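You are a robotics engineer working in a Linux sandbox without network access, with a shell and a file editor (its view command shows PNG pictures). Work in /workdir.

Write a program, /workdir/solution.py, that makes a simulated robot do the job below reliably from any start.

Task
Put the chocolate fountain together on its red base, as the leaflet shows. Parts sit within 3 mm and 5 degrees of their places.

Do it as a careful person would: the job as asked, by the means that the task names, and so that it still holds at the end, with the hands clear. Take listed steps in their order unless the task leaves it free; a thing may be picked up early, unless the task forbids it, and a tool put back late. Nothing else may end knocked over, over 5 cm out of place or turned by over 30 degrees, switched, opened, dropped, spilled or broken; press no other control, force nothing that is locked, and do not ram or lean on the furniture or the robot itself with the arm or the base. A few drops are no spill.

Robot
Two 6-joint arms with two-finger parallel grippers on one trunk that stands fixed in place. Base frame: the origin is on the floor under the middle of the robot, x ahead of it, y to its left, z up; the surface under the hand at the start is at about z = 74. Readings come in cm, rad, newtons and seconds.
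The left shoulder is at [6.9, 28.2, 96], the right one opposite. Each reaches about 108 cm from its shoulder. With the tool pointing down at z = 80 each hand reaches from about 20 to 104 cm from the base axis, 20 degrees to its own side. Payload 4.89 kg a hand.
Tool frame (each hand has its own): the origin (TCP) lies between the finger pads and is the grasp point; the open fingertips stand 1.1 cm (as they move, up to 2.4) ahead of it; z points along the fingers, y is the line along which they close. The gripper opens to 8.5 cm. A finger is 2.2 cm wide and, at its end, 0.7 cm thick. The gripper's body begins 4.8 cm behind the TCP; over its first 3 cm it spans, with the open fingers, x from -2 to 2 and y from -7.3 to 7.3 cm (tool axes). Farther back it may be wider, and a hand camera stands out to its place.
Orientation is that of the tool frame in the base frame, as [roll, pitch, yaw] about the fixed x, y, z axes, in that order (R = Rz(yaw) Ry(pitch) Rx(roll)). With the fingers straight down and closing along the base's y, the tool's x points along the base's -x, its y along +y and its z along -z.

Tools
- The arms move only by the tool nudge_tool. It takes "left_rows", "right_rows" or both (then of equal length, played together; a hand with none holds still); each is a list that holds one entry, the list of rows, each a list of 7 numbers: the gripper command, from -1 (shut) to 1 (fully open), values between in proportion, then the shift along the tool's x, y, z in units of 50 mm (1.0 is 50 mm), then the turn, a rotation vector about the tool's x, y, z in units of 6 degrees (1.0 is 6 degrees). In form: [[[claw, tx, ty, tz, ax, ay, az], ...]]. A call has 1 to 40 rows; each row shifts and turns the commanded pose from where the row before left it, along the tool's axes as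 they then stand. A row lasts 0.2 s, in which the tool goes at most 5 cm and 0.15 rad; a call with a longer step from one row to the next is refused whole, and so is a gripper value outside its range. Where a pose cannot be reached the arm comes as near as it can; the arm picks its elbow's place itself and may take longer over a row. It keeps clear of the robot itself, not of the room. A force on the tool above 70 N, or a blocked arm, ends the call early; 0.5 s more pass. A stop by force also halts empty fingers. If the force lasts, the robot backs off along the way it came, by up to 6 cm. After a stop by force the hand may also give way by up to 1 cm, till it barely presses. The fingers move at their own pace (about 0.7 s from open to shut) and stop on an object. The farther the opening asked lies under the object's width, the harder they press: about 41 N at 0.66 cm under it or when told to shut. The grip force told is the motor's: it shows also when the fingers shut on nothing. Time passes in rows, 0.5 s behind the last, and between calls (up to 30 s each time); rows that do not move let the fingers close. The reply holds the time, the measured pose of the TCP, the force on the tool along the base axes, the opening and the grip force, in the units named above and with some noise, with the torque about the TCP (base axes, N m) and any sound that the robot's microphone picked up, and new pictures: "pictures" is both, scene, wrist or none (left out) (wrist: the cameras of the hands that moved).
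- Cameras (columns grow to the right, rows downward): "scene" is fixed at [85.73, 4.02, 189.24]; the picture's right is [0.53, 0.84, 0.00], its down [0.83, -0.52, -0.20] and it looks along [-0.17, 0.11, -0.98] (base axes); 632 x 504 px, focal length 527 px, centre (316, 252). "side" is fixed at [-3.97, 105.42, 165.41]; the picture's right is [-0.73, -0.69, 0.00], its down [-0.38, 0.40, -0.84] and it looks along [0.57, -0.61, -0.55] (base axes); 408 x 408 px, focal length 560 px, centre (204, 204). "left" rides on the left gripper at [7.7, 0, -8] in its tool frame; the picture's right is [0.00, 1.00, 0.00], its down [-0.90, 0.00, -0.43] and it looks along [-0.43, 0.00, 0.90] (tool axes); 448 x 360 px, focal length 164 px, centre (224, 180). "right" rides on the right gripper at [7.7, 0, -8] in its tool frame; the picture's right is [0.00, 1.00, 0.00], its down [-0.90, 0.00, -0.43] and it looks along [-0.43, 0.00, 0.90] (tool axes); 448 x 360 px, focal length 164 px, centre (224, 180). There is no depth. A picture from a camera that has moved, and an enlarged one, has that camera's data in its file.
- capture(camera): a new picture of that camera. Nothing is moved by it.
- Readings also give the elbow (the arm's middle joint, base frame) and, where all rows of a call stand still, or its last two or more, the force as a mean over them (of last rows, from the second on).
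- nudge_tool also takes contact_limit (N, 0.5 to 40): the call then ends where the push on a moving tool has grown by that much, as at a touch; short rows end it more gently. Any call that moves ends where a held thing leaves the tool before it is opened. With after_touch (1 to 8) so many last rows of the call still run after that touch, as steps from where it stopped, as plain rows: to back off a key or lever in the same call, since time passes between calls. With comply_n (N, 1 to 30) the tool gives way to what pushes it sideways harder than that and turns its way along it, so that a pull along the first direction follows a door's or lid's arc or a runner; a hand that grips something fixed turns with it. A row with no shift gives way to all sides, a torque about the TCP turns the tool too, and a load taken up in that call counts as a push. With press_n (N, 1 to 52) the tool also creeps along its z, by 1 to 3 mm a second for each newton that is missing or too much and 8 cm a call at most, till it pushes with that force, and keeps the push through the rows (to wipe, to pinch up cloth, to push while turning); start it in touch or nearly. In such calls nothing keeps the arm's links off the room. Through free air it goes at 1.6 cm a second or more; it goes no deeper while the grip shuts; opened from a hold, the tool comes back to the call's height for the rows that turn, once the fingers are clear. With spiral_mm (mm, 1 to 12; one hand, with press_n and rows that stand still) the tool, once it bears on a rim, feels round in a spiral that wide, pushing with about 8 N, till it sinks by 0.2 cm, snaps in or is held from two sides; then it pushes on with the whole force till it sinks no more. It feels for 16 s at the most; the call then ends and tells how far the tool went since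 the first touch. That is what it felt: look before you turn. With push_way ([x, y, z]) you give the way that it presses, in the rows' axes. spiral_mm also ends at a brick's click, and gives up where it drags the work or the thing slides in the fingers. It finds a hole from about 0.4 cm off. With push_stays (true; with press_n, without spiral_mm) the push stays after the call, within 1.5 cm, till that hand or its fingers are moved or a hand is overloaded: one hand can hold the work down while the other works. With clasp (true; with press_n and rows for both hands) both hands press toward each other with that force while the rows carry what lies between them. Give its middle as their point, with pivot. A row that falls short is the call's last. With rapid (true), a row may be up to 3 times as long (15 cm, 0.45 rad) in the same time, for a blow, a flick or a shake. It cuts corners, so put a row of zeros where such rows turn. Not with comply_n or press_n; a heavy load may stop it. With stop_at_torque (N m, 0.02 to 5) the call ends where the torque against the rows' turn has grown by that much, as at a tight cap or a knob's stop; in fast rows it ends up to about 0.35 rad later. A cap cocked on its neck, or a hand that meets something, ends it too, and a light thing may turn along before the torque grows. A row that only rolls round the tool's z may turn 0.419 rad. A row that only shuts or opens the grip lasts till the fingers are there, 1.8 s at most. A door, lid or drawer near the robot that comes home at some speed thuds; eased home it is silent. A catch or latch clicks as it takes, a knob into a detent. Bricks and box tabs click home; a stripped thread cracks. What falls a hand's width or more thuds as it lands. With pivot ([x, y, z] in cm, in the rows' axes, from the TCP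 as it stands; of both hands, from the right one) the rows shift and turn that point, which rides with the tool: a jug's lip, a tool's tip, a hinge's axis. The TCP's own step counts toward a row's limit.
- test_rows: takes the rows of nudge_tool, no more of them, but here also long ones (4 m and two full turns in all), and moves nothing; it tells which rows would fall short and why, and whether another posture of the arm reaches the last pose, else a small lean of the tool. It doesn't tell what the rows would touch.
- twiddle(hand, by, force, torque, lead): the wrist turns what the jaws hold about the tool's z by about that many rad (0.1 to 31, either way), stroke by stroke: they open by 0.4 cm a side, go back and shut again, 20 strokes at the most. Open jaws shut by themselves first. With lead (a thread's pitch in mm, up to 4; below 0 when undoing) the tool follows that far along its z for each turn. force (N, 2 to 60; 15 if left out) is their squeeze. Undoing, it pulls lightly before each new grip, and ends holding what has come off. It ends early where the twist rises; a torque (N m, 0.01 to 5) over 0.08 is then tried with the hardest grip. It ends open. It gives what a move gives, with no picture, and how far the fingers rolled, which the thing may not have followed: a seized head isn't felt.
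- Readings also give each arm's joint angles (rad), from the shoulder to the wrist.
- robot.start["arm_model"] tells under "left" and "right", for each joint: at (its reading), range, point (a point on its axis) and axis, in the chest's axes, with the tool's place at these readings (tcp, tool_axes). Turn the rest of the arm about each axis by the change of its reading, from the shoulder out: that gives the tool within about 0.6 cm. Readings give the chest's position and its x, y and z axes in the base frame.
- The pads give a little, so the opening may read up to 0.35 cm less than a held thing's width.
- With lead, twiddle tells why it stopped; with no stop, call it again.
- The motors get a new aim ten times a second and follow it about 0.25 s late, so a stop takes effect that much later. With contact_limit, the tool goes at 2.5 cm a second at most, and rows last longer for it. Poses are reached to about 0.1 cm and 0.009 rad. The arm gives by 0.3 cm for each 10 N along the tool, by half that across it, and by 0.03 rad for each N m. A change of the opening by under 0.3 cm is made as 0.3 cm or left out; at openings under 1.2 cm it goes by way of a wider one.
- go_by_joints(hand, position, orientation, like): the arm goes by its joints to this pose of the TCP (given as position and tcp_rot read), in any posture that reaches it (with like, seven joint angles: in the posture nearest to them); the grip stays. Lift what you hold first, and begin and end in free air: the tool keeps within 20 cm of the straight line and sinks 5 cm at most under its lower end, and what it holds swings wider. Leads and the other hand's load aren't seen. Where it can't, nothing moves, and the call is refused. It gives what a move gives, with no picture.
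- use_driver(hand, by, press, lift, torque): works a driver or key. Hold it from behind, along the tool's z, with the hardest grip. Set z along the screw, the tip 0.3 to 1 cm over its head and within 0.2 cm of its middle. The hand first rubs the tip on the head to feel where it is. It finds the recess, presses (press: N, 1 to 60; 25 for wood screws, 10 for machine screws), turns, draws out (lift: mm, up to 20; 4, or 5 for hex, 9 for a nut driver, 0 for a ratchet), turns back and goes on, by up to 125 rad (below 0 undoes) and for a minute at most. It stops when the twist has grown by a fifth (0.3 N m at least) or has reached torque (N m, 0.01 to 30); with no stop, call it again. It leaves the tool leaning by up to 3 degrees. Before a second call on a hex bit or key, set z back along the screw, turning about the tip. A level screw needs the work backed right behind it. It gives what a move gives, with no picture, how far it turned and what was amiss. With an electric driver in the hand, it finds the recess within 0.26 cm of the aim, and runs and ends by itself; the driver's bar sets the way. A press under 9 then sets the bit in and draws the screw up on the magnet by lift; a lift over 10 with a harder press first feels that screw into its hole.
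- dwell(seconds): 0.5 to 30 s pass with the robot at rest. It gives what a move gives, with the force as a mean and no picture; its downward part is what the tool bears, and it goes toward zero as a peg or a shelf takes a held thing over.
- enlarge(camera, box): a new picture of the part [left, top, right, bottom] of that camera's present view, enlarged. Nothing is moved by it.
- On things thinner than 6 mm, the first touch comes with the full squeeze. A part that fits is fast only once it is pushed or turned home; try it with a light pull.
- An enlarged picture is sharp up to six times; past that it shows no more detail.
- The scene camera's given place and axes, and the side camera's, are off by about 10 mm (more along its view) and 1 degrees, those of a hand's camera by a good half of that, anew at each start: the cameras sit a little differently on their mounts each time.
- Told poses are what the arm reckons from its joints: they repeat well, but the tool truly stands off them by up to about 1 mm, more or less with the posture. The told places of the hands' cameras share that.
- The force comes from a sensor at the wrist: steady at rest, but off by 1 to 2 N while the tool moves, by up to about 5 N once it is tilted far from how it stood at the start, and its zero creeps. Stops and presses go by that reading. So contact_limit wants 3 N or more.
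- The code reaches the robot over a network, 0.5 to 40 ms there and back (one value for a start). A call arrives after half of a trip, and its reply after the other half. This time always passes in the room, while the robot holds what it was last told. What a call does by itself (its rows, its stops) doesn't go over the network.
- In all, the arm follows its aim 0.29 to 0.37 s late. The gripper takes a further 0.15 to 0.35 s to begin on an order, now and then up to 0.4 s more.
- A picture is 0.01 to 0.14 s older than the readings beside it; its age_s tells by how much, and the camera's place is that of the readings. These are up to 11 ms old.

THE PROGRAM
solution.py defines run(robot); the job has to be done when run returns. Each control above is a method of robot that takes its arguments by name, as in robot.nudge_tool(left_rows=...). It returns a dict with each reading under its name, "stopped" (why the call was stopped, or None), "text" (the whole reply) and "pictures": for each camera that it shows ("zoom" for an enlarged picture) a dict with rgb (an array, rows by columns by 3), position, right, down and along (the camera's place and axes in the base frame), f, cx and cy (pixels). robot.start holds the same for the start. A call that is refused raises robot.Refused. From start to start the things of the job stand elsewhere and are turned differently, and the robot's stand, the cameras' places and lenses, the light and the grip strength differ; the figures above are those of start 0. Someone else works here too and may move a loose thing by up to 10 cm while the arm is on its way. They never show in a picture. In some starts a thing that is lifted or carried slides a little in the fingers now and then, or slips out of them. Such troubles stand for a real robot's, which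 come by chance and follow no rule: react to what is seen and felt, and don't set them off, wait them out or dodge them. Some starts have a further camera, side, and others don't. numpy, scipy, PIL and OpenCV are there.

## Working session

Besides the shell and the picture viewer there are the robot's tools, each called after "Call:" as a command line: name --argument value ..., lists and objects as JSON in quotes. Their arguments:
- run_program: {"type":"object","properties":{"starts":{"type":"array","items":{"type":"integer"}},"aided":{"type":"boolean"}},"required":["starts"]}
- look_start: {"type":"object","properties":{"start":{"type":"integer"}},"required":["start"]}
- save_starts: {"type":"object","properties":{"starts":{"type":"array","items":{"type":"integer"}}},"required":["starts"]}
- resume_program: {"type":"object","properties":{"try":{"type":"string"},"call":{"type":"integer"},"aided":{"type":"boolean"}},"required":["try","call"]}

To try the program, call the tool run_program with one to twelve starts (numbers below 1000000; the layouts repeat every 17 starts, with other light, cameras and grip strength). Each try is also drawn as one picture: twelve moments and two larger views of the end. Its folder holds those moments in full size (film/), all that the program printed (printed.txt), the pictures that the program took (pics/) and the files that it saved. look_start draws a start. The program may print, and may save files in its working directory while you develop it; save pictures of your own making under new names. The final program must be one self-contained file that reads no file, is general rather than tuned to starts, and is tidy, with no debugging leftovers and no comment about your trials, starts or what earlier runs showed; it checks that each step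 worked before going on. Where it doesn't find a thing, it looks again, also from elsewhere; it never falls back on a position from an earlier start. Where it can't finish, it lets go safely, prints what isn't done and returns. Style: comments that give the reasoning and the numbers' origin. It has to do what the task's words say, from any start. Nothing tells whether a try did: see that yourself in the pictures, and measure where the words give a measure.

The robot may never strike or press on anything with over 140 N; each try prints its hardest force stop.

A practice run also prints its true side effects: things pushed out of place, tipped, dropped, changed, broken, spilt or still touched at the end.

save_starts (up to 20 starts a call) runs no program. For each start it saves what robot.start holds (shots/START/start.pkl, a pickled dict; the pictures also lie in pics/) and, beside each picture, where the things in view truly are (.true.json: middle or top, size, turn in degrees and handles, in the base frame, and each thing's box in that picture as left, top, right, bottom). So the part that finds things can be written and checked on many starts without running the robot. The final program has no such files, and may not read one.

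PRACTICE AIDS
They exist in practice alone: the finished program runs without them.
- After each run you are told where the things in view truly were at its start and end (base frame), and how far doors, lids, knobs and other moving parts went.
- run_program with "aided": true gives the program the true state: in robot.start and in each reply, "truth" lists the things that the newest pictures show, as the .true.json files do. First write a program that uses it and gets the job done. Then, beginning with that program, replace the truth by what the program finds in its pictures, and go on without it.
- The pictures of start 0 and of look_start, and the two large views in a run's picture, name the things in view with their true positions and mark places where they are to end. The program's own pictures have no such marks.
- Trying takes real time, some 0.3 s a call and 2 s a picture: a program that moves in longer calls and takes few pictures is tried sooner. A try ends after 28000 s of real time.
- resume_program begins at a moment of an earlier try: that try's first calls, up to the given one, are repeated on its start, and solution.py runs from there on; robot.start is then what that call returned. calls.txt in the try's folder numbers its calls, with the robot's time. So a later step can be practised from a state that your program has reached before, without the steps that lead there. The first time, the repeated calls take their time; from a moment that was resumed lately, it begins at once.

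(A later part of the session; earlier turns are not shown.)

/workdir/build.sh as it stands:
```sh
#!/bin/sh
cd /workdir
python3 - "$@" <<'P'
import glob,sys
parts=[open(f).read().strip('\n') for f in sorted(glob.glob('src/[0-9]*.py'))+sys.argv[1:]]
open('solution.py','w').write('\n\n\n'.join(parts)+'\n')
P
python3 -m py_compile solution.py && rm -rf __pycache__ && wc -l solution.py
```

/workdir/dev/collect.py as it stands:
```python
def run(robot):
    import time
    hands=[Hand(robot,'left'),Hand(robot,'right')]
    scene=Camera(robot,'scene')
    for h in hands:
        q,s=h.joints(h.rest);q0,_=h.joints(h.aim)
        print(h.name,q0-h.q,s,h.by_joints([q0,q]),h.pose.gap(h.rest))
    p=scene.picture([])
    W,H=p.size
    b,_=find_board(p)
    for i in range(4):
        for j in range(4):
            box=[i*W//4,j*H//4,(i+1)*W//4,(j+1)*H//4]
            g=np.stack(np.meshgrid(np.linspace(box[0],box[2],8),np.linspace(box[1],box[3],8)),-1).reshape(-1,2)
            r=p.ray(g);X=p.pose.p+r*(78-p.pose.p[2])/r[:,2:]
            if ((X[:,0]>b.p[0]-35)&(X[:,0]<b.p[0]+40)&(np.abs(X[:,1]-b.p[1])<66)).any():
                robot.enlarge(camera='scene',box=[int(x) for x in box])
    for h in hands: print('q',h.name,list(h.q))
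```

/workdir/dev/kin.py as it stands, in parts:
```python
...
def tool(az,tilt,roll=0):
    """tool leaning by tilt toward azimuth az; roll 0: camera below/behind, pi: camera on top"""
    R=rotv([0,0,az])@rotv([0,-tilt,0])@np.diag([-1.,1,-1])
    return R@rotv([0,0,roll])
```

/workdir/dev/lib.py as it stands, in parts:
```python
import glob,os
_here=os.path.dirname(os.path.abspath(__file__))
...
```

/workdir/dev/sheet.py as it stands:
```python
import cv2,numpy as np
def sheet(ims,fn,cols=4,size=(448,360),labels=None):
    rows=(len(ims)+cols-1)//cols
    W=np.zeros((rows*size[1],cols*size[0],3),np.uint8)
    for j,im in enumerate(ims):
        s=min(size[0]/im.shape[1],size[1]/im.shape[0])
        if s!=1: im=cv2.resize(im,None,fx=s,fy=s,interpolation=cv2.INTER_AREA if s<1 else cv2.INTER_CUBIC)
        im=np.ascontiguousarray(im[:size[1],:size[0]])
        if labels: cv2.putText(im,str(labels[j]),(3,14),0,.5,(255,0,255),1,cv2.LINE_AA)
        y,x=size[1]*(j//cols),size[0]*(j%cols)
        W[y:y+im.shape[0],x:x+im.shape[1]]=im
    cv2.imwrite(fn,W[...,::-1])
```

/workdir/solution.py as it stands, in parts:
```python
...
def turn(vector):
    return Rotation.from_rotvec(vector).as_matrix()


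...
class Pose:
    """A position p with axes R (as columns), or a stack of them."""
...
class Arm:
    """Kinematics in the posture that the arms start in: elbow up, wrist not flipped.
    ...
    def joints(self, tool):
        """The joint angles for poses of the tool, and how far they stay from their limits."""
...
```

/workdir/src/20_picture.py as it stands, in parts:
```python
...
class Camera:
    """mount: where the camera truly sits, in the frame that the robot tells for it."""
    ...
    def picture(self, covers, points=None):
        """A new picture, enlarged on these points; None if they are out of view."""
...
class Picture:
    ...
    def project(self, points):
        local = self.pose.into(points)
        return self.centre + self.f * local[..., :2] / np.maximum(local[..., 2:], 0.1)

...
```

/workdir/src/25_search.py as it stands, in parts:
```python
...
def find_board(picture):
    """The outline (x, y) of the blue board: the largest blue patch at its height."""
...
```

Call:
run_program --starts '[0,1,2,3,4,5,6,7,8]'

```text
start 0: the program ran to its end; ended at 8 s after 18 calls; force stops 0; side effects: none; picture: runs/005_start0/film.png
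truly, at the start (base frame, cm): fountain base middle [71.5, 10.0, 80.5], turned -90.0 degrees; fountain basin middle [73.5, -11.5, 76.6], turned -90.0 degrees; spiral auger middle [64.0, -25.0, 83.4], turned -90.0 degrees; fountain column middle [79.5, -28.5, 83.8], turned 165.0 degrees; large fountain tier middle [77.0, 30.0, 77.2], turned -90.0 degrees; medium fountain tier middle [65.5, 43.5, 77.0], turned -90.0 degrees; small fountain tier middle [56.0, 26.4, 76.8], turned -171.0 degrees; fountain crown middle [78.5, 51.7, 76.7], turned -131.0 degrees; blue fountain board middle [71.5, 10.0, 75.8], turned -90.0 degrees
truly, at the end (base frame, cm): fountain base middle [71.5, 10.0, 80.5], turned -90.0 degrees; fountain basin middle [73.5, -11.5, 76.6], turned -90.0 degrees; spiral auger middle [64.0, -25.0, 83.4], turned -90.0 degrees; fountain column middle [79.5, -28.5, 83.8], turned 165.0 degrees; large fountain tier middle [77.0, 30.0, 77.2], turned -90.0 degrees; medium fountain tier middle [65.5, 43.5, 77.0], turned -90.0 degrees; small fountain tier middle [56.0, 26.4, 76.8], turned -171.0 degrees; fountain crown middle [78.5, 51.7, 76.7], turned -131.0 degrees
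left [-0.00136057 -0.00060126  0.00024052 -0.00038263 -0.00048274  0.00123221] 0.7396646557564841 None (np.float64(0.03741657386773957), np.float64(0.005953078032822216))
right [ 5.92597078e-06 -1.51866928e-03  9.13842874e-04  5.45478107e-04
 -7.76950480e-04 -5.86684536e-04] 0.7394940411759507 None (np.float64(0.0883176086632782), np.float64(0.0034206034859202697))
q left [np.float64(-1.134), np.float64(-0.513), np.float64(2.002), np.float64(1.492), np.float64(1.574), np.float64(-0.435)]
q right [np.float64(-1.14), np.float64(-0.517), np.float64(2.005), np.float64(1.491), np.float64(1.571), np.float64(-0.438)]

start 1: the program ran to its end; ended at 9 s after 17 calls; force stops 0; side effects: none; picture: runs/005_start1/film.png
truly, at the start (base frame, cm): fountain base middle [64.6, 12.7, 80.5], turned 87.0 degrees; fountain basin middle [61.1, -8.5, 76.6], turned 180.0 degrees; spiral auger middle [56.8, -25.1, 83.4], turned -91.0 degrees; fountain column middle [77.0, -11.9, 83.8], turned -155.0 degrees; large fountain tier middle [70.8, 29.6, 77.2], turned -91.0 degrees; medium fountain tier middle [60.7, 48.2, 77.0], turned -117.0 degrees; small fountain tier middle [48.7, 30.7, 76.6], turned 110.0 degrees; fountain crown middle [76.3, 53.0, 76.3], turned 78.0 degrees; blue fountain board middle [64.9, 9.7, 75.8], turned -91.0 degrees
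truly, at the end (base frame, cm): fountain base middle [64.6, 12.7, 80.5], turned 87.0 degrees; fountain basin middle [61.1, -8.5, 76.6], turned 180.0 degrees; spiral auger middle [56.8, -25.1, 83.4], turned -91.0 degrees; fountain column middle [77.0, -11.9, 83.8], turned -155.0 degrees; large fountain tier middle [70.8, 29.6, 77.2], turned -91.0 degrees; medium fountain tier middle [60.7, 48.2, 77.0], turned -117.0 degrees; small fountain tier middle [48.7, 30.7, 76.6], turned 110.0 degrees; fountain crown middle [76.3, 53.0, 76.3], turned 78.0 degrees
left [0.00097129 0.00117557 0.00045089 0.00164805 0.00038859 0.00056394] 0.7399887242684162 None (np.float64(0.03316624790355597), np.float64(0.0036756552236203647))
right [-3.74621481e-04 -2.58070666e-05 -1.74552353e-04 -7.63135730e-06
 -7.64114259e-04 -7.81913885e-04] 0.7399887242684162 None (np.float64(0.05099019513592537), np.float64(0.005897081049930205))
q left [np.float64(-1.14), np.float64(-0.515), np.float64(2.005), np.float64(1.494), np.float64(1.571), np.float64(-0.442)]
q right [np.float64(-1.141), np.float64(-0.517), np.float64(2.005), np.float64(1.491), np.float64(1.567), np.float64(-0.438)]

start 2: the program ran to its end; ended at 8 s after 17 calls; force stops 0; side effects: none; picture: runs/005_start2/film.png
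truly, at the start (base frame, cm): fountain base middle [68.5, 3.3, 80.5], turned -178.0 degrees; fountain basin middle [63.5, -16.5, 76.6], turned -90.0 degrees; spiral auger middle [54.0, -30.0, 83.4], turned -90.0 degrees; fountain column middle [59.6, -51.1, 76.3], turned 5.0 degrees; large fountain tier middle [65.6, 22.8, 77.2], turned -175.0 degrees; medium fountain tier middle [55.5, 45.7, 77.0], turned -118.0 degrees; small fountain tier middle [49.9, 25.8, 76.8], turned 89.0 degrees; fountain crown middle [72.7, 45.9, 76.7], turned 62.0 degrees; fountain leaflet middle [89.4, 36.1, 87.3], turned -90.0 degrees; blue fountain board middle [61.5, 5.0, 75.8], turned -90.0 degrees
truly, at the end (base frame, cm): fountain base middle [68.5, 3.3, 80.5], turned -178.0 degrees; fountain basin middle [63.5, -16.5, 76.6], turned -90.0 degrees; spiral auger middle [54.0, -30.0, 83.4], turned -90.0 degrees; fountain column middle [59.6, -51.1, 76.3], turned 5.0 degrees; large fountain tier middle [65.6, 22.8, 77.2], turned -175.0 degrees; medium fountain tier middle [55.5, 45.7, 77.0], turned -118.0 degrees; small fountain tier middle [49.9, 25.8, 76.8], turned 89.0 degrees; fountain crown middle [72.7, 45.9, 76.7], turned 62.0 degrees
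left [ 4.48977442e-04 -1.01061437e-04  1.36184138e-04 -1.53866498e-04
 -8.32982492e-06 -1.14363467e-03] 0.7396205774448203 None (np.float64(0.0953939201416983), np.float64(0.006235552232623181))
right [ 9.31231307e-04 -9.15723726e-05  1.51221050e-03  1.32850435e-03
  5.21570180e-04  1.33829323e-03] 0.7396205774448203 None (np.float64(0.02449489742783706), np.float64(0.00526300551787101))
q left [np.float64(-1.141), np.float64(-0.515), np.float64(2.002), np.float64(1.491), np.float64(1.567), np.float64(-0.442)]
q right [np.float64(-1.136), np.float64(-0.508), np.float64(2.0), np.float64(1.485), np.float64(1.573), np.float64(-0.436)]

start 3: the program ran to its end; ended at 8 s after 15 calls; force stops 0; side effects: none; picture: runs/005_start3/film.png
truly, at the start (base frame, cm): fountain base middle [66.6, 16.4, 80.5], turned 38.0 degrees; fountain basin middle [68.0, -6.2, 76.6], turned -91.0 degrees; spiral auger middle [58.3, -19.6, 83.4], turned -91.0 degrees; fountain column middle [88.7, -39.0, 76.3], turned 23.0 degrees; large fountain tier middle [71.9, 35.3, 77.2], turned -91.0 degrees; medium fountain tier middle [60.6, 48.9, 77.0], turned -91.0 degrees; small fountain tier middle [59.0, 37.1, 76.8], turned -176.0 degrees; fountain crown middle [77.8, 59.7, 75.7], turned -48.0 degrees; blue fountain board middle [66.2, 15.3, 75.8], turned -91.0 degrees
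truly, at the end (base frame, cm): fountain base middle [66.6, 16.4, 80.5], turned 38.0 degrees; fountain basin middle [68.0, -6.2, 76.6], turned -91.0 degrees; spiral auger middle [58.3, -19.6, 83.4], turned -91.0 degrees; fountain column middle [88.7, -39.0, 76.3], turned 23.0 degrees; large fountain tier middle [71.9, 35.3, 77.2], turned -91.0 degrees; medium fountain tier middle [60.6, 48.9, 77.0], turned -91.0 degrees; small fountain tier middle [59.0, 37.1, 76.8], turned -176.0 degrees; fountain crown middle [77.8, 59.7, 75.7], turned -48.0 degrees
left [ 6.44628833e-04 -1.45340912e-04  9.92952681e-05  1.03969171e-03
 -2.34291963e-04  1.23790701e-03] 0.7394573542616012 None (np.float64(0.04358898943540784), np.float64(0.0007191448884240575))
right [ 5.83150361e-05  1.02809231e-03 -6.63768928e-05  4.58054574e-04
  6.57241757e-04 -5.34282652e-04] 0.7394573542616012 None (np.float64(0.06633249580710658), np.float64(0.00469773249209003))
q left [np.float64(-1.136), np.float64(-0.511), np.float64(2.002), np.float64(1.489), np.float64(1.571), np.float64(-0.436)]
q right [np.float64(-1.138), np.float64(-0.515), np.float64(2.005), np.float64(1.494), np.float64(1.573), np.float64(-0.436)]

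start 4: the program ran to its end; ended at 9 s after 15 calls; force stops 0; side effects: none; picture: runs/005_start4/film.png
truly, at the start (base frame, cm): fountain base middle [73.0, 9.6, 80.5], turned 74.0 degrees; fountain basin middle [73.7, -12.8, 76.6], turned -90.0 degrees; spiral auger middle [64.2, -26.3, 83.4], turned -90.0 degrees; fountain column middle [74.6, -28.4, 83.8], turned 28.0 degrees; large fountain tier middle [77.1, 28.8, 77.2], turned -90.0 degrees; medium fountain tier middle [66.6, 51.2, 77.0], turned -62.0 degrees; small fountain tier middle [54.9, 22.8, 76.6], turned -27.0 degrees; fountain crown middle [82.1, 43.4, 76.7], turned 83.0 degrees; blue fountain board middle [71.6, 8.7, 75.8], turned -90.0 degrees; fountain leaflet middle [98.0, 39.0, 87.3], turned -90.0 degrees
truly, at the end (base frame, cm): fountain base middle [73.0, 9.6, 80.5], turned 74.0 degrees; fountain basin middle [73.7, -12.8, 76.6], turned -90.0 degrees; spiral auger middle [64.2, -26.3, 83.4], turned -90.0 degrees; fountain column middle [74.6, -28.4, 83.8], turned 28.0 degrees; large fountain tier middle [77.1, 28.8, 77.2], turned -90.0 degrees; medium fountain tier middle [66.6, 51.2, 77.0], turned -62.0 degrees; small fountain tier middle [54.9, 22.8, 76.6], turned -27.0 degrees; fountain crown middle [82.1, 43.4, 76.7], turned 83.0 degrees
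left [-2.64488366e-04 -9.73935552e-05  1.21514349e-03  5.77400688e-05
 -6.06575072e-04  1.42845955e-04] 0.7395352549409488 None (np.float64(0.07211102550927825), np.float64(0.0022523521878228584))
right [-4.93598689e-04  5.05557735e-04 -1.13755957e-03 -8.45171773e-05
  3.00731184e-04 -8.58428704e-05] 0.7397059510273052 None (np.float64(0.03741657386773862), np.float64(0.004261150231051025))
q left [np.float64(-1.133), np.float64(-0.511), np.float64(2.002), np.float64(1.491), np.float64(1.573), np.float64(-0.431)]
q right [np.float64(-1.136), np.float64(-0.513), np.float64(2.002), np.float64(1.489), np.float64(1.573), np.float64(-0.44)]

start 5: the program ran to its end; ended at 8 s after 16 calls; force stops 0; side effects: none; picture: runs/005_start5/film.png
truly, at the start (base frame, cm): fountain base middle [66.5, 10.0, 80.5], turned -90.0 degrees; fountain basin middle [64.0, -9.7, 76.6], turned 80.0 degrees; spiral auger middle [59.0, -25.0, 83.4], turned -90.0 degrees; fountain column middle [95.9, -26.1, 76.2], turned -95.0 degrees; large fountain tier middle [72.0, 30.0, 77.2], turned -90.0 degrees; medium fountain tier middle [63.5, 48.0, 77.0], turned 83.0 degrees; small fountain tier middle [50.2, 21.8, 76.6], turned -147.0 degrees; fountain crown middle [77.6, 53.7, 76.3], turned 104.0 degrees; fountain leaflet middle [93.0, 39.0, 87.3], turned -90.0 degrees; blue fountain board middle [66.5, 10.0, 75.8], turned -90.0 degrees
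truly, at the end (base frame, cm): fountain base middle [66.5, 10.0, 80.5], turned -90.0 degrees; fountain basin middle [64.0, -9.7, 76.6], turned 80.0 degrees; spiral auger middle [59.0, -25.0, 83.4], turned -90.0 degrees; fountain column middle [95.9, -26.1, 76.2], turned -95.0 degrees; large fountain tier middle [72.0, 30.0, 77.2], turned -90.0 degrees; medium fountain tier middle [63.5, 48.0, 77.0], turned 83.0 degrees; small fountain tier middle [50.2, 21.8, 76.6], turned -147.0 degrees; fountain crown middle [77.6, 53.7, 76.3], turned 104.0 degrees
left [ 1.38732166e-03 -2.97059448e-04 -8.64627286e-04 -1.11608565e-03
  3.87223418e-04 -2.00382222e-05] 0.7397839140445823 None (np.float64(0.0866025403784369), np.float64(0.002589164564591143))
right [-0.00104143 -0.00014276  0.00075408  0.00069645 -0.00060202  0.00155124] 0.7397839140445823 None (np.float64(0.06324555320336511), np.float64(0.0012318322705471194))
q left [np.float64(-1.14), np.float64(-0.515), np.float64(2.005), np.float64(1.492), np.float64(1.569), np.float64(-0.44)]
q right [np.float64(-1.134), np.float64(-0.51), np.float64(2.0), np.float64(1.489), np.float64(1.573), np.float64(-0.435)]

start 6: the program ran to its end; ended at 9 s after 19 calls; force stops 0; side effects: none; picture: runs/005_start6/film.png
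truly, at the start (base frame, cm): fountain base middle [68.3, 0.5, 80.5], turned -179.0 degrees; fountain basin middle [63.5, -21.5, 76.6], turned -90.0 degrees; spiral auger middle [54.0, -35.0, 83.4], turned -90.0 degrees; fountain column middle [61.7, -37.4, 83.8], turned -139.0 degrees; large fountain tier middle [67.0, 20.0, 77.2], turned -90.0 degrees; medium fountain tier middle [55.5, 33.5, 77.0], turned -90.0 degrees; small fountain tier middle [47.4, 21.8, 76.8], turned 105.0 degrees; fountain crown middle [66.4, 41.0, 76.7], turned -62.0 degrees; fountain leaflet middle [87.8, 30.2, 87.3], turned -90.0 degrees; blue fountain board middle [61.5, 0.0, 75.8], turned -90.0 degrees
truly, at the end (base frame, cm): fountain base middle [68.3, 0.5, 80.5], turned -179.0 degrees; fountain basin middle [63.5, -21.5, 76.6], turned -90.0 degrees; spiral auger middle [54.0, -35.0, 83.4], turned -90.0 degrees; fountain column middle [61.7, -37.4, 83.8], turned -139.0 degrees; large fountain tier middle [67.0, 20.0, 77.2], turned -90.0 degrees; medium fountain tier middle [55.5, 33.5, 77.0], turned -90.0 degrees; small fountain tier middle [47.4, 21.8, 76.8], turned 105.0 degrees; fountain crown middle [66.4, 41.0, 76.7], turned -62.0 degrees
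left [ 8.62318148e-04  2.21626251e-04 -8.79253130e-05  1.19224846e-04
 -6.10762312e-04 -5.45031209e-04] 0.7392695637144859 None (np.float64(0.10488088481701664), np.float64(0.005724274608961481))
right [-6.50305221e-05 -5.40161243e-05 -5.45415420e-05 -1.30351542e-04
  2.03089779e-04 -4.72372500e-04] 0.7394402807138474 None (np.float64(0.08544003745317412), np.float64(0.004324335540834225))
q left [np.float64(-1.136), np.float64(-0.511), np.float64(2.0), np.float64(1.485), np.float64(1.571), np.float64(-0.442)]
q right [np.float64(-1.138), np.float64(-0.51), np.float64(2.002), np.float64(1.489), np.float64(1.571), np.float64(-0.438)]

start 7: the program ran to its end; ended at 8 s after 16 calls; force stops 0; side effects: none; picture: runs/005_start7/film.png
truly, at the start (base frame, cm): fountain base middle [78.0, 3.9, 80.5], turned -15.0 degrees; fountain basin middle [75.0, -16.1, 76.6], turned -92.0 degrees; spiral auger middle [65.0, -29.2, 83.4], turned -92.0 degrees; fountain column middle [74.1, -32.3, 83.8], turned -155.0 degrees; large fountain tier middle [77.9, 22.5, 77.2], turned -94.0 degrees; medium fountain tier middle [71.4, 44.2, 77.0], turned -26.0 degrees; small fountain tier middle [56.4, 28.9, 76.4], turned 165.0 degrees; fountain crown middle [84.7, 43.5, 76.7], turned -75.0 degrees; blue fountain board middle [73.7, 5.5, 75.8], turned -92.0 degrees
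truly, at the end (base frame, cm): fountain base middle [78.0, 3.9, 80.5], turned -15.0 degrees; fountain basin middle [75.0, -16.1, 76.6], turned -92.0 degrees; spiral auger middle [65.0, -29.2, 83.4], turned -92.0 degrees; fountain column middle [74.1, -32.3, 83.8], turned -155.0 degrees; large fountain tier middle [77.9, 22.5, 77.2], turned -94.0 degrees; medium fountain tier middle [71.4, 44.2, 77.0], turned -26.0 degrees; small fountain tier middle [56.4, 28.9, 76.4], turned 165.0 degrees; fountain crown middle [84.7, 43.5, 76.7], turned -75.0 degrees
left [-6.10982495e-05 -1.08234761e-04 -3.81842784e-04 -1.70359455e-03
  2.18050526e-04 -4.68613154e-04] 0.7394328747713415 None (np.float64(0.10198039027185282), np.float64(0.004041187700002016))
right [ 7.83423090e-04 -1.40706105e-04 -9.69541929e-05 -1.27840440e-03
  2.01630404e-04  1.19077776e-03] 0.7396035506775833 None (np.float64(0.06633249580711087), np.float64(0.0035127661936608795))
q left [np.float64(-1.138), np.float64(-0.513), np.float64(2.004), np.float64(1.487), np.float64(1.573), np.float64(-0.438)]
q right [np.float64(-1.134), np.float64(-0.51), np.float64(2.002), np.float64(1.491), np.float64(1.573), np.float64(-0.436)]

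start 8: the program ran to its end; ended at 8 s after 18 calls; force stops 0; side effects: none; picture: runs/005_start8/film.png
truly, at the start (base frame, cm): fountain base middle [65.4, -2.8, 80.5], turned 180.0 degrees; fountain basin middle [72.3, -24.4, 76.6], turned 119.0 degrees; spiral auger middle [54.0, -35.0, 83.4], turned -90.0 degrees; fountain column middle [56.7, -41.8, 83.8], turned -25.0 degrees; large fountain tier middle [67.0, 20.0, 77.2], turned -90.0 degrees; medium fountain tier middle [55.5, 33.5, 77.0], turned -90.0 degrees; small fountain tier middle [42.6, -12.4, 76.4], turned -54.0 degrees; fountain crown middle [69.3, 44.0, 76.2], turned 87.0 degrees; blue fountain board middle [61.5, 0.0, 75.8], turned -90.0 degrees
truly, at the end (base frame, cm): fountain base middle [65.4, -2.8, 80.5], turned 180.0 degrees; fountain basin middle [72.3, -24.4, 76.6], turned 119.0 degrees; spiral auger middle [54.0, -35.0, 83.4], turned -90.0 degrees; fountain column middle [56.7, -41.8, 83.8], turned -25.0 degrees; large fountain tier middle [67.0, 20.0, 77.2], turned -90.0 degrees; medium fountain tier middle [55.5, 33.5, 77.0], turned -90.0 degrees; small fountain tier middle [42.6, -12.4, 76.4], turned -54.0 degrees; fountain crown middle [69.3, 44.0, 76.2], turned 87.0 degrees
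left [-0.00098442 -0.00078652  0.00119669  0.00049653 -0.00060176  0.00060825] 0.7396205774448203 None (np.float64(0.07348469228349812), np.float64(0.004762894767257345))
right [ 0.0011732  -0.0007823  -0.00010529  0.00124664  0.00120402 -0.00041937] 0.7396205774448203 None (np.float64(0.030000000000003507), np.float64(0.002349342460269015))
q left [np.float64(-1.134), np.float64(-0.515), np.float64(2.002), np.float64(1.492), np.float64(1.573), np.float64(-0.436)]
q right [np.float64(-1.141), np.float64(-0.513), np.float64(2.004), np.float64(1.491), np.float64(1.569), np.float64(-0.443)]
```

```bash
cd /workdir && sed -i "s/print(h.name,q0-h.q,s,h.by_joints(\[q0,q\]),h.pose.gap(h.rest))/h.by_joints([q0,q])/; /for h in hands: print/d" dev/collect.py && ./build.sh dev/collect.py; ls runs/005_start0/pics; cat runs/005_start0/pics/004_zoom.json
```

```text
876 solution.py
000_left.json
000_left.png
000_right.json
000_right.png
000_scene.json
000_scene.png
000_side.json
000_side.png
004_scene.json
004_scene.png
005_zoom.json
005_zoom.png
006_zoom.json
006_zoom.png
007_zoom.json
007_zoom.png
008_zoom.json
008_zoom.png
009_zoom.json
009_zoom.png
010_zoom.json
010_zoom.png
011_zoom.json
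011_zoom.png
012_zoom.json
012_zoom.png
013_zoom.json
013_zoom.png
014_zoom.json
014_zoom.png
015_zoom.json
015_zoom.png
016_zoom.json
016_zoom.png
017_zoom.json
017_zoom.png
018_zoom.json
018_zoom.png
019_zoom.json
019_zoom.png
cat: runs/005_start0/pics/004_zoom.json: No such file or directory
```

Call:
run_program --starts '[9,10,11,12,13,14,15,16]'

```text
start 9: the program ran to its end; ended at 8 s after 16 calls; force stops 0; side effects: none; picture: runs/006_start9/film.png
truly, at the start (base frame, cm): fountain base middle [74.6, 14.8, 80.5], turned -5.0 degrees; fountain basin middle [71.8, -4.1, 76.6], turned 92.0 degrees; spiral auger middle [68.2, -18.5, 83.4], turned -90.0 degrees; fountain column middle [89.0, 7.2, 83.8], turned 81.0 degrees; large fountain tier middle [76.7, 35.0, 77.2], turned 116.0 degrees; medium fountain tier middle [73.9, 53.1, 77.0], turned -133.0 degrees; small fountain tier middle [58.7, 33.1, 76.5], turned 159.0 degrees; fountain crown middle [86.4, 56.4, 76.7], turned -75.0 degrees
truly, at the end (base frame, cm): fountain base middle [74.6, 14.8, 80.5], turned -5.0 degrees; fountain basin middle [71.8, -4.1, 76.6], turned 92.0 degrees; spiral auger middle [68.2, -18.5, 83.4], turned -90.0 degrees; fountain column middle [89.0, 7.2, 83.8], turned 81.0 degrees; large fountain tier middle [76.7, 35.0, 77.2], turned 116.0 degrees; medium fountain tier middle [73.9, 53.1, 77.0], turned -133.0 degrees; small fountain tier middle [58.7, 33.1, 76.5], turned 159.0 degrees; fountain crown middle [86.4, 56.4, 76.7], turned -75.0 degrees

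start 10: the program ran to its end; ended at 8 s after 15 calls; force stops 0; side effects: none; picture: runs/006_start10/film.png
truly, at the start (base frame, cm): fountain base middle [68.6, 9.8, 80.5], turned -82.0 degrees; fountain basin middle [64.9, -11.6, 76.6], turned 7.0 degrees; spiral auger middle [59.0, -25.0, 83.4], turned -90.0 degrees; fountain column middle [80.3, -21.8, 83.8], turned -93.0 degrees; large fountain tier middle [72.4, 28.3, 77.2], turned 80.0 degrees; medium fountain tier middle [60.5, 43.5, 77.0], turned -90.0 degrees; small fountain tier middle [48.7, 28.5, 76.4], turned -142.0 degrees; fountain crown middle [74.5, 45.0, 76.7], turned -90.0 degrees; fountain leaflet middle [92.8, 40.9, 87.3], turned -90.0 degrees
truly, at the end (base frame, cm): fountain base middle [68.6, 9.8, 80.5], turned -82.0 degrees; fountain basin middle [64.9, -11.6, 76.6], turned 7.0 degrees; spiral auger middle [59.0, -25.0, 83.4], turned -90.0 degrees; fountain column middle [80.3, -21.8, 83.8], turned -93.0 degrees; large fountain tier middle [72.4, 28.3, 77.2], turned 80.0 degrees; medium fountain tier middle [60.5, 43.5, 77.0], turned -90.0 degrees; small fountain tier middle [48.7, 28.5, 76.4], turned -142.0 degrees; fountain crown middle [74.5, 45.0, 76.7], turned -90.0 degrees

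start 11: the program ran to its end; ended at 9 s after 19 calls; force stops 0; side effects: none; picture: runs/006_start11/film.png
truly, at the start (base frame, cm): fountain base middle [70.8, 12.7, 80.5], turned -173.0 degrees; fountain basin middle [68.5, -6.5, 76.6], turned -90.0 degrees; spiral auger middle [59.0, -20.0, 83.4], turned -90.0 degrees; fountain column middle [96.5, -7.5, 76.2], turned 72.0 degrees; large fountain tier middle [72.0, 35.0, 77.2], turned -90.0 degrees; medium fountain tier middle [60.5, 48.5, 77.0], turned -90.0 degrees; small fountain tier middle [55.0, 26.1, 76.8], turned -108.0 degrees; fountain crown middle [75.3, 53.0, 76.7], turned 51.0 degrees; blue fountain board middle [66.5, 15.0, 75.8], turned -90.0 degrees; fountain leaflet middle [93.0, 44.0, 87.3], turned -90.0 degrees
truly, at the end (base frame, cm): fountain base middle [70.8, 12.7, 80.5], turned -173.0 degrees; fountain basin middle [68.5, -6.5, 76.6], turned -90.0 degrees; spiral auger middle [59.0, -20.0, 83.4], turned -90.0 degrees; fountain column middle [96.5, -7.5, 76.2], turned 72.0 degrees; large fountain tier middle [72.0, 35.0, 77.2], turned -90.0 degrees; medium fountain tier middle [60.5, 48.5, 77.0], turned -90.0 degrees; small fountain tier middle [55.0, 26.1, 76.8], turned -108.0 degrees; fountain crown middle [75.3, 53.0, 76.7], turned 51.0 degrees

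start 12: the program ran to its end; ended at 9 s after 19 calls; force stops 0; side effects: none; picture: runs/006_start12/film.png
truly, at the start (base frame, cm): fountain base middle [84.0, 1.4, 80.5], turned -86.0 degrees; fountain basin middle [73.4, -20.7, 76.6], turned 166.0 degrees; spiral auger middle [69.0, -35.0, 83.4], turned -90.0 degrees; fountain column middle [90.0, -37.3, 83.8], turned -123.0 degrees; large fountain tier middle [82.0, 20.0, 77.2], turned -90.0 degrees; medium fountain tier middle [73.1, 37.5, 77.0], turned -83.0 degrees; small fountain tier middle [60.4, 18.3, 76.7], turned 18.0 degrees; fountain crown middle [88.4, 38.0, 76.7], turned -161.0 degrees
truly, at the end (base frame, cm): fountain base middle [84.0, 1.4, 80.5], turned -86.0 degrees; fountain basin middle [73.4, -20.7, 76.6], turned 166.0 degrees; spiral auger middle [69.0, -35.0, 83.4], turned -90.0 degrees; fountain column middle [90.0, -37.3, 83.8], turned -123.0 degrees; large fountain tier middle [82.0, 20.0, 77.2], turned -90.0 degrees; medium fountain tier middle [73.1, 37.5, 77.0], turned -83.0 degrees; small fountain tier middle [60.4, 18.3, 76.7], turned 18.0 degrees; fountain crown middle [88.4, 38.0, 76.7], turned -161.0 degrees

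start 13: the program ran to its end; ended at 9 s after 19 calls; force stops 0; side effects: none; picture: runs/006_start13/film.png
truly, at the start (base frame, cm): fountain base middle [72.2, 4.0, 80.5], turned 87.0 degrees; fountain basin middle [78.5, -16.5, 76.6], turned -90.0 degrees; spiral auger middle [69.0, -30.0, 83.4], turned -90.0 degrees; fountain column middle [83.1, -34.6, 83.8], turned 98.0 degrees; large fountain tier middle [82.0, 25.0, 77.2], turned -90.0 degrees; medium fountain tier middle [70.5, 38.5, 77.0], turned -90.0 degrees; small fountain tier middle [65.0, 19.3, 76.8], turned -68.0 degrees; fountain crown middle [80.4, 44.7, 76.7], turned 5.0 degrees; blue fountain board middle [76.5, 5.0, 75.8], turned -90.0 degrees; fountain leaflet middle [104.1, 36.5, 87.3], turned -90.0 degrees
truly, at the end (base frame, cm): fountain base middle [72.2, 4.0, 80.5], turned 87.0 degrees; fountain basin middle [78.5, -16.5, 76.6], turned -90.0 degrees; spiral auger middle [69.0, -30.0, 83.4], turned -90.0 degrees; fountain column middle [83.1, -34.6, 83.8], turned 98.0 degrees; large fountain tier middle [82.0, 25.0, 77.2], turned -90.0 degrees; medium fountain tier middle [70.5, 38.5, 77.0], turned -90.0 degrees; small fountain tier middle [65.0, 19.3, 76.8], turned -68.0 degrees; fountain crown middle [80.4, 44.7, 76.7], turned 5.0 degrees

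start 14: the program ran to its end; ended at 8 s after 11 calls; force stops 0; side effects: none; picture: runs/006_start14/film.png
truly, at the start (base frame, cm): fountain base middle [69.8, 11.1, 80.5], turned 9.0 degrees; fountain basin middle [70.8, -10.0, 76.6], turned -5.0 degrees; spiral auger middle [59.0, -25.0, 83.4], turned -90.0 degrees; fountain column middle [78.4, -44.8, 76.3], turned 176.0 degrees; large fountain tier middle [72.0, 30.0, 77.2], turned -90.0 degrees; medium fountain tier middle [61.5, 47.0, 77.0], turned -32.0 degrees; small fountain tier middle [53.0, 27.4, 76.8], turned 167.0 degrees; fountain crown middle [77.9, 42.0, 76.7], turned -119.0 degrees; fountain leaflet middle [93.0, 39.0, 87.3], turned -90.0 degrees; blue fountain board middle [66.5, 10.0, 75.8], turned -90.0 degrees
truly, at the end (base frame, cm): fountain base middle [69.8, 11.1, 80.5], turned 9.0 degrees; fountain basin middle [70.8, -10.0, 76.6], turned -5.0 degrees; spiral auger middle [59.0, -25.0, 83.4], turned -90.0 degrees; fountain column middle [78.4, -44.8, 76.3], turned 176.0 degrees; large fountain tier middle [72.0, 30.0, 77.2], turned -90.0 degrees; medium fountain tier middle [61.5, 47.0, 77.0], turned -32.0 degrees; small fountain tier middle [53.0, 27.4, 76.8], turned 167.0 degrees; fountain crown middle [77.9, 42.0, 76.7], turned -119.0 degrees

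start 15: the program ran to its end; ended at 8 s after 16 calls; force stops 0; side effects: none; picture: runs/006_start15/film.png
truly, at the start (base frame, cm): fountain base middle [69.9, 12.6, 80.5], turned -116.0 degrees; fountain basin middle [67.9, -10.5, 76.6], turned -91.0 degrees; spiral auger middle [58.1, -23.9, 83.4], turned -91.0 degrees; fountain column middle [95.3, -23.0, 76.2], turned 89.0 degrees; large fountain tier middle [72.0, 30.9, 77.2], turned -91.0 degrees; medium fountain tier middle [60.7, 44.6, 77.0], turned -91.0 degrees; small fountain tier middle [55.1, 30.1, 76.8], turned -178.0 degrees; fountain crown middle [72.6, 46.0, 76.7], turned -56.0 degrees; blue fountain board middle [66.2, 11.0, 75.8], turned -91.0 degrees; fountain leaflet middle [93.6, 38.9, 87.3], turned -89.0 degrees
truly, at the end (base frame, cm): fountain base middle [69.9, 12.6, 80.5], turned -116.0 degrees; fountain basin middle [67.9, -10.5, 76.6], turned -91.0 degrees; spiral auger middle [58.1, -23.9, 83.4], turned -91.0 degrees; fountain column middle [95.3, -23.0, 76.2], turned 89.0 degrees; large fountain tier middle [72.0, 30.9, 77.2], turned -91.0 degrees; medium fountain tier middle [60.7, 44.6, 77.0], turned -91.0 degrees; small fountain tier middle [55.1, 30.1, 76.8], turned -178.0 degrees; fountain crown middle [72.6, 46.0, 76.7], turned -56.0 degrees

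start 16: the program ran to its end; ended at 8 s after 18 calls; force stops 0; side effects: none; picture: runs/006_start16/film.png
truly, at the start (base frame, cm): fountain base middle [76.5, 10.0, 80.5], turned -90.0 degrees; fountain basin middle [78.5, -11.5, 76.6], turned -90.0 degrees; spiral auger middle [69.0, -25.0, 83.4], turned -90.0 degrees; fountain column middle [86.1, -25.8, 83.8], turned -7.0 degrees; large fountain tier middle [82.4, 25.9, 77.2], turned -90.0 degrees; medium fountain tier middle [70.5, 43.5, 77.0], turned -90.0 degrees; small fountain tier middle [57.7, 24.8, 76.4], turned 110.0 degrees; fountain crown middle [81.1, 47.8, 76.7], turned 162.0 degrees; blue fountain board middle [76.5, 10.0, 75.8], turned -90.0 degrees
truly, at the end (base frame, cm): fountain base middle [76.5, 10.0, 80.5], turned -90.0 degrees; fountain basin middle [78.5, -11.5, 76.6], turned -90.0 degrees; spiral auger middle [69.0, -25.0, 83.4], turned -90.0 degrees; fountain column middle [86.1, -25.8, 83.8], turned -7.0 degrees; large fountain tier middle [82.4, 25.9, 77.2], turned -90.0 degrees; medium fountain tier middle [70.5, 43.5, 77.0], turned -90.0 degrees; small fountain tier middle [57.7, 24.8, 76.4], turned 110.0 degrees; fountain crown middle [81.1, 47.8, 76.7], turned 162.0 degrees
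```

```bash
cd /workdir; ls -la --time-style=full-iso runs/006*/film.png | awk '{print $7,$9}'
```

```text
00:00:00.000000000 runs/006_start10/film.png
00:00:00.000000000 runs/006_start11/film.png
00:00:00.000000000 runs/006_start12/film.png
00:00:00.000000000 runs/006_start13/film.png
00:00:00.000000000 runs/006_start14/film.png
00:00:00.000000000 runs/006_start15/film.png
00:00:00.000000000 runs/006_start16/film.png
00:00:00.000000000 runs/006_start9/film.png
```

```bash
cd /workdir
cat > dev/fake.py <<'E'
from lib import *
def load_pic(f):
    d=json.load(open(f));d={k:(np.array(v) if isinstance(v,list) else v) for k,v in d.items()}
    d['rgb']=cv2.imread(f[:-5]+'.png')[...,::-1].copy();return d
class Fake:
    """parked-arm scene camera of layout i; arms jump to where they are told"""
    class Refused(Exception): pass
    def __init__(s,i,parked=True):
        s.start=pickle.load(open(f'{_here}/../shots/{i}/start.pkl','rb'));s.n=0
        d=glob.glob(f'{_here}/../runs/00[56]_start{i}/pics')[0]
        s.full=load_pic(sorted(glob.glob(d+'/*_scene.json'))[-1])
        H,W=s.full['rgb'].shape[:2]
        s.big=cv2.resize(s.full['rgb'],(4*W,4*H),interpolation=cv2.INTER_CUBIC)
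        for f in glob.glob(d+'/*_zoom.json'):
            z=load_pic(f);x=int(round(4*s.full['cx']-z['cx']));y=int(round(4*s.full['cy']-z['cy']))
            s.big[y:y+H,x:x+W]=z['rgb']
        s.tool={}
        for h in('left','right'):
            s.tool[h]=Pose(s.start[h+'_position'],Rotation.from_euler('xyz',s.start[h+'_tcp_rot']).as_matrix())
        s.rows=0
    def capture(s,camera): s.n+=1;return {'pictures':{camera:s.full}}
    def enlarge(s,camera,box):
        s.n+=1;H,W=s.full['rgb'].shape[:2];l,t,r,b=box;k=min(W/(r-l),H/(b-t))
        src=s.big if k>=3.5 else cv2.GaussianBlur(s.big,(0,0),1.2/k)
        M=np.array([[k/4,0,-k*l+k/8-.5],[0,k/4,-k*t+k/8-.5]])
        z=dict(s.full);z['rgb']=cv2.warpAffine(src,M,(W,H),flags=cv2.INTER_LINEAR,borderMode=cv2.BORDER_REPLICATE)
        z['f']=z['f']*k;z['cx']=(z['cx']-l)*k;z['cy']=(z['cy']-t)*k
        return {'pictures':{'zoom':z}}
    def nudge_tool(s,left_rows=None,right_rows=None,**kw):
        h='left' if left_rows else 'right';rows=(left_rows or right_rows)[0];s.rows+=len(rows)+4
        for r in rows:
            r=np.array(r);assert np.linalg.norm(r[1:4])<=1 and np.linalg.norm(r[4:])*np.radians(6)<=.15,r
            s.tool[h]=s.tool[h]@Pose(r[1:4]*5,turn(r[4:]*np.radians(6)))
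        q,_=Arm(h,s.start).joints(s.tool[h])
        return {'stopped':None,h+'_position':s.tool[h].p,h+'_tcp_rot':Rotation.from_matrix(s.tool[h].R).as_euler('xyz'),h+'_joint angles':np.insert(q,2,0),h+'_opening':(r[0]+1)/2*8.5,h+'_wrist_force':[0,0,0]}
E
sed -i 's/^import glob,os/import glob,os,sys/; s/^_here=/here=_here=/' dev/lib.py; sed -i 's/{_here}/{here}/g' dev/fake.py
cd dev && cat > t_mask.py <<'E'
from fake import *
ims=[]
for i in range(17):
    f=Fake(i);ims.append(f.full['rgb'])
sheet(ims,'../pics/a.png',5,(400,320),list(range(17)))
E
python3 t_mask.py
```

```text
(no output)
```

View /workdir/pics/a.png

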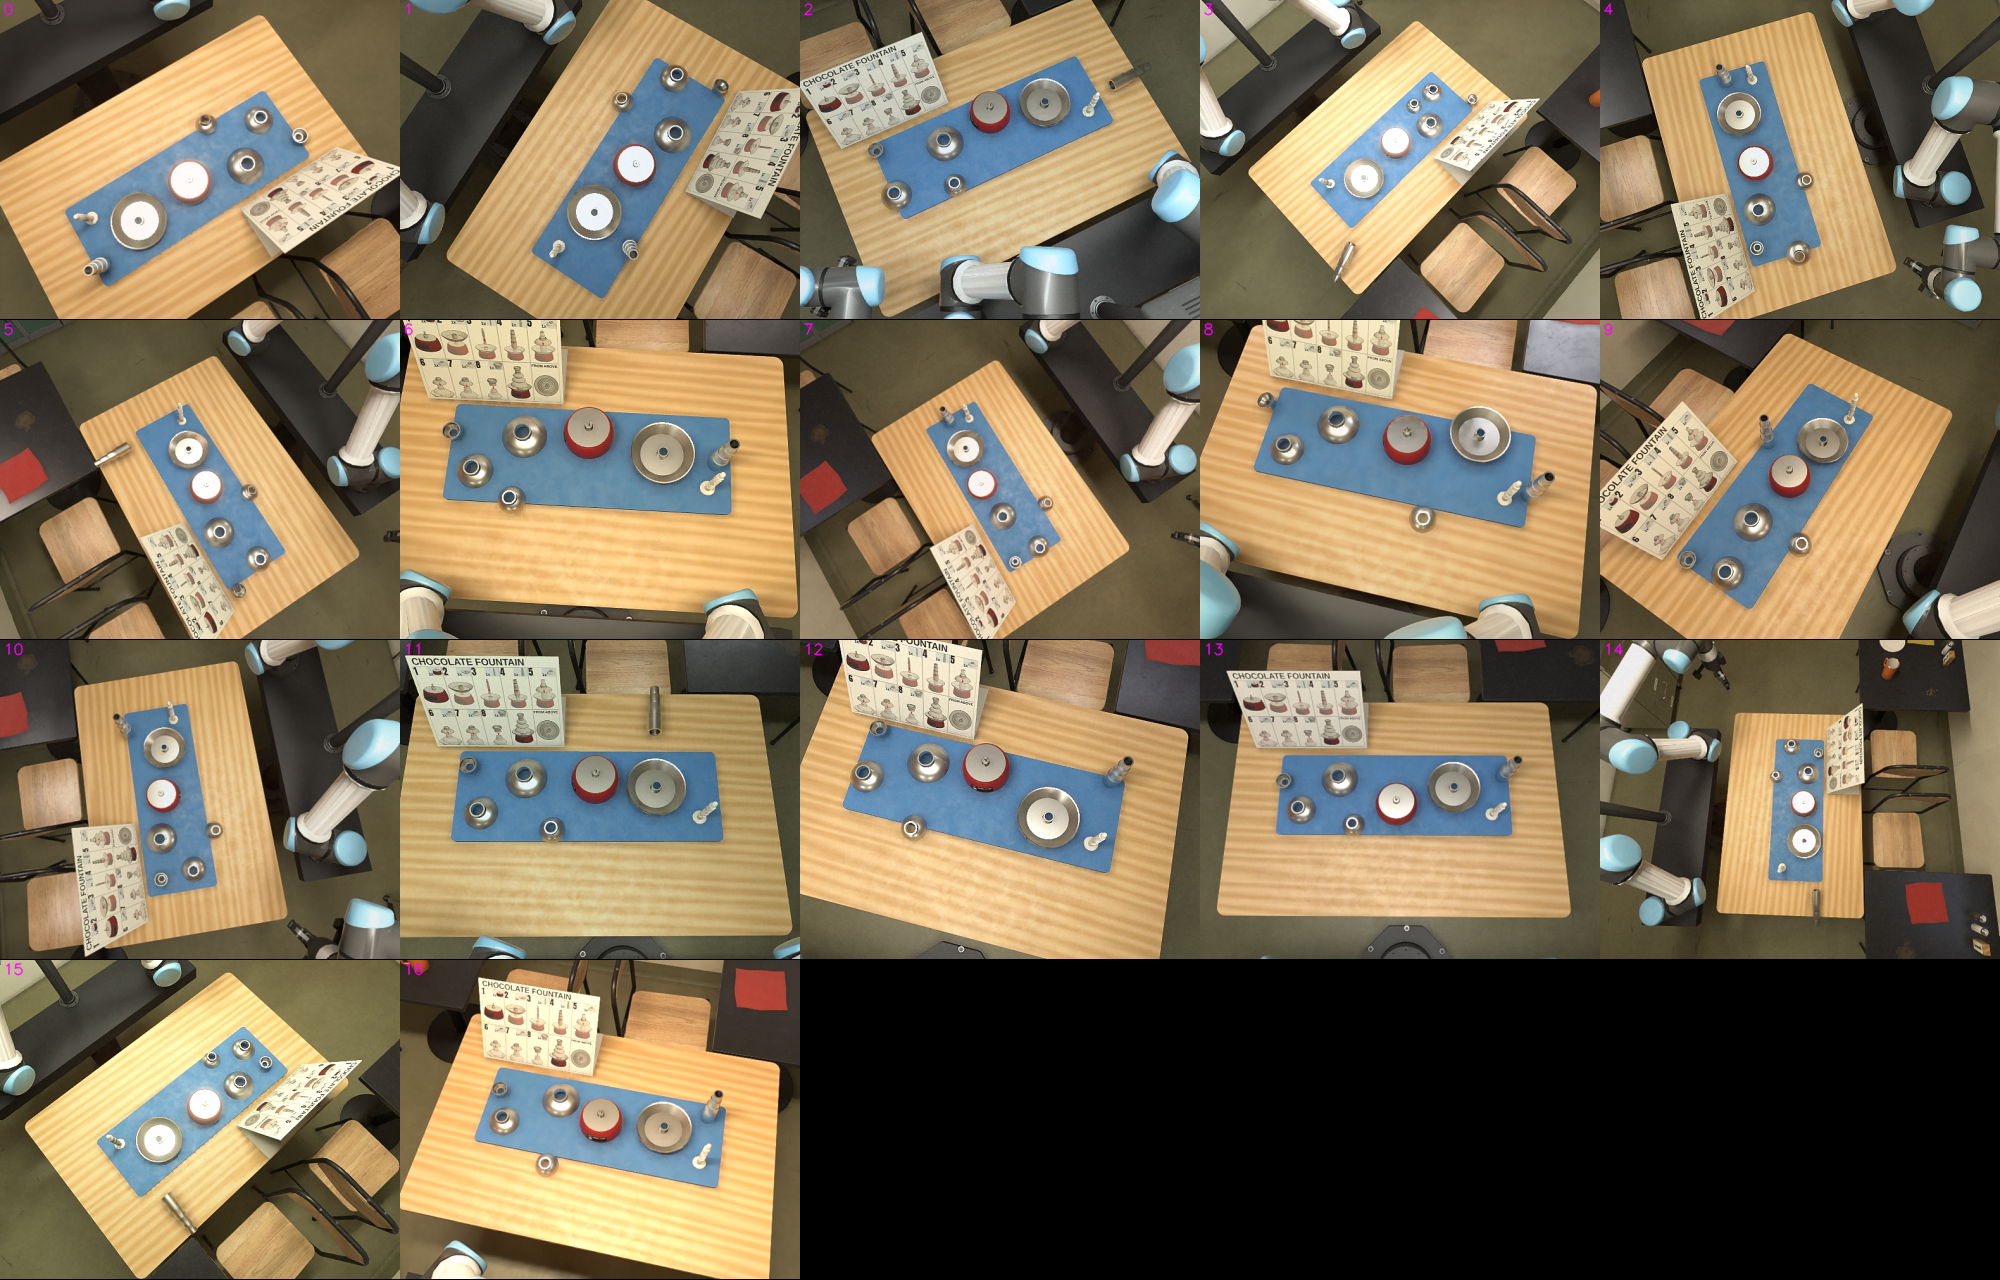

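```bash
cd /workdir/dev && cat > t_mask.py <<'E'
from fake import *
ims=[]
for i in range(17):
    f=Fake(i);c=Camera(f,'scene');p=c.picture([])
    rgb=cv2.GaussianBlur(p.rgb,(0,0),1.0).astype(np.float32)+8
    hsv=cv2.cvtColor(rgb,cv2.COLOR_RGB2HSV)
    warm=np.log(rgb[...,0]/rgb[...,2])
    bp,bs=find_board(p)
    g=np.stack(np.meshgrid(np.arange(-45,40,.4),np.arange(-70,70,.4)),-1)
    X=np.dstack([g+bp.p[:2],np.full(g.shape[:2],76.)])
    u=p.project(X).astype(np.float32)
    top=cv2.remap(rgb,u,None,cv2.INTER_LINEAR,borderValue=(8,8,8));w=np.log(top[...,0]/top[...,2])
    blue=np.median(w[150:200,85:140][w[150:200,85:140]<-.15]);wood=np.median(w[50:300,20:60])
    print(i,bs.round(1),round(blue,2),round(wood,2),np.percentile(w[50:300,20:60],[2,98]).round(2),np.median(top[50:300,20:60],(0,1)))
    s=(w-blue)/(wood-blue)
    odd=((s>.25)&(s<.8)).astype(np.uint8)
    odd2=cv2.morphologyEx(odd,cv2.MORPH_OPEN,np.ones((3,3)))
    im=np.clip(top,0,255).astype(np.uint8);im[odd>0]=(255,0,0);im[odd2>0]=(0,255,0)
    ims.append(im)
sheet(ims,'../pics/a.png',9,(213,350),list(range(17)))
E
python3 t_mask.py
```

```text
0 [40.7 14.3] -0.35 0.58 [0.46 0.71] [256.58545 207.59375 142.90918]
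1 [42.4 14.7] -0.49 0.55 [0.45 0.66] [217.5918   179.91992  125.583984]
2 [42.3 15.1] -0.64 0.42 [-0.    0.55] [222.50293 193.99316 145.53125]
3 [16.3 14.5] -0.5 0.39 [0.26 0.61] [261.90625 237.35791 171.42725]
4 [41.7 14.7] -0.47 0.56 [0.45 0.69] [227.5625  188.70996 129.98975]
5 [14.7 42.2] -0.4 0.59 [0.5  0.69] [238.28125 193.53125 132.16113]
6 [14.6 41.3] -0.44 0.65 [0.49 0.77] [253.53125 202.89258 132.71875]
7 [41.4 14.4] -0.38 0.56 [0.44 0.73] [249.71875 202.90137 142.26953]
8 [14.5 41.7] -0.49 0.57 [-0.19  0.71] [233.42285 189.4375  131.38916]
9 [41.7 14.8] -0.48 0.64 [0.   0.78] [234.78125 184.66602 122.56787]
10 [14.6 41.7] -0.46 0.54 [0.42 0.69] [231.61816 192.0498  135.10938]
11 [14.8 41.8] -0.6 0.47 [0.35 0.6 ] [215.625   189.4375  134.34375]
12 [14.6 41.4] -0.54 0.52 [0.4  0.64] [246.9248  204.      146.29883]
13 [41.1 14.5] -0.62 0.49 [0.41 0.6 ] [231.8125  191.73291 141.59717]
14 [40.7 14.1] -0.36 0.59 [0.48 0.72] [243.3125  198.26074 134.7793 ]
15 [11.9 14.6] -0.43 0.46 [0.   0.67] [261.28125 237.66992 161.32324]
16 [14.8 42. ] -0.4 0.5 [0.36 0.69] [263.      236.91016 158.79004]
```

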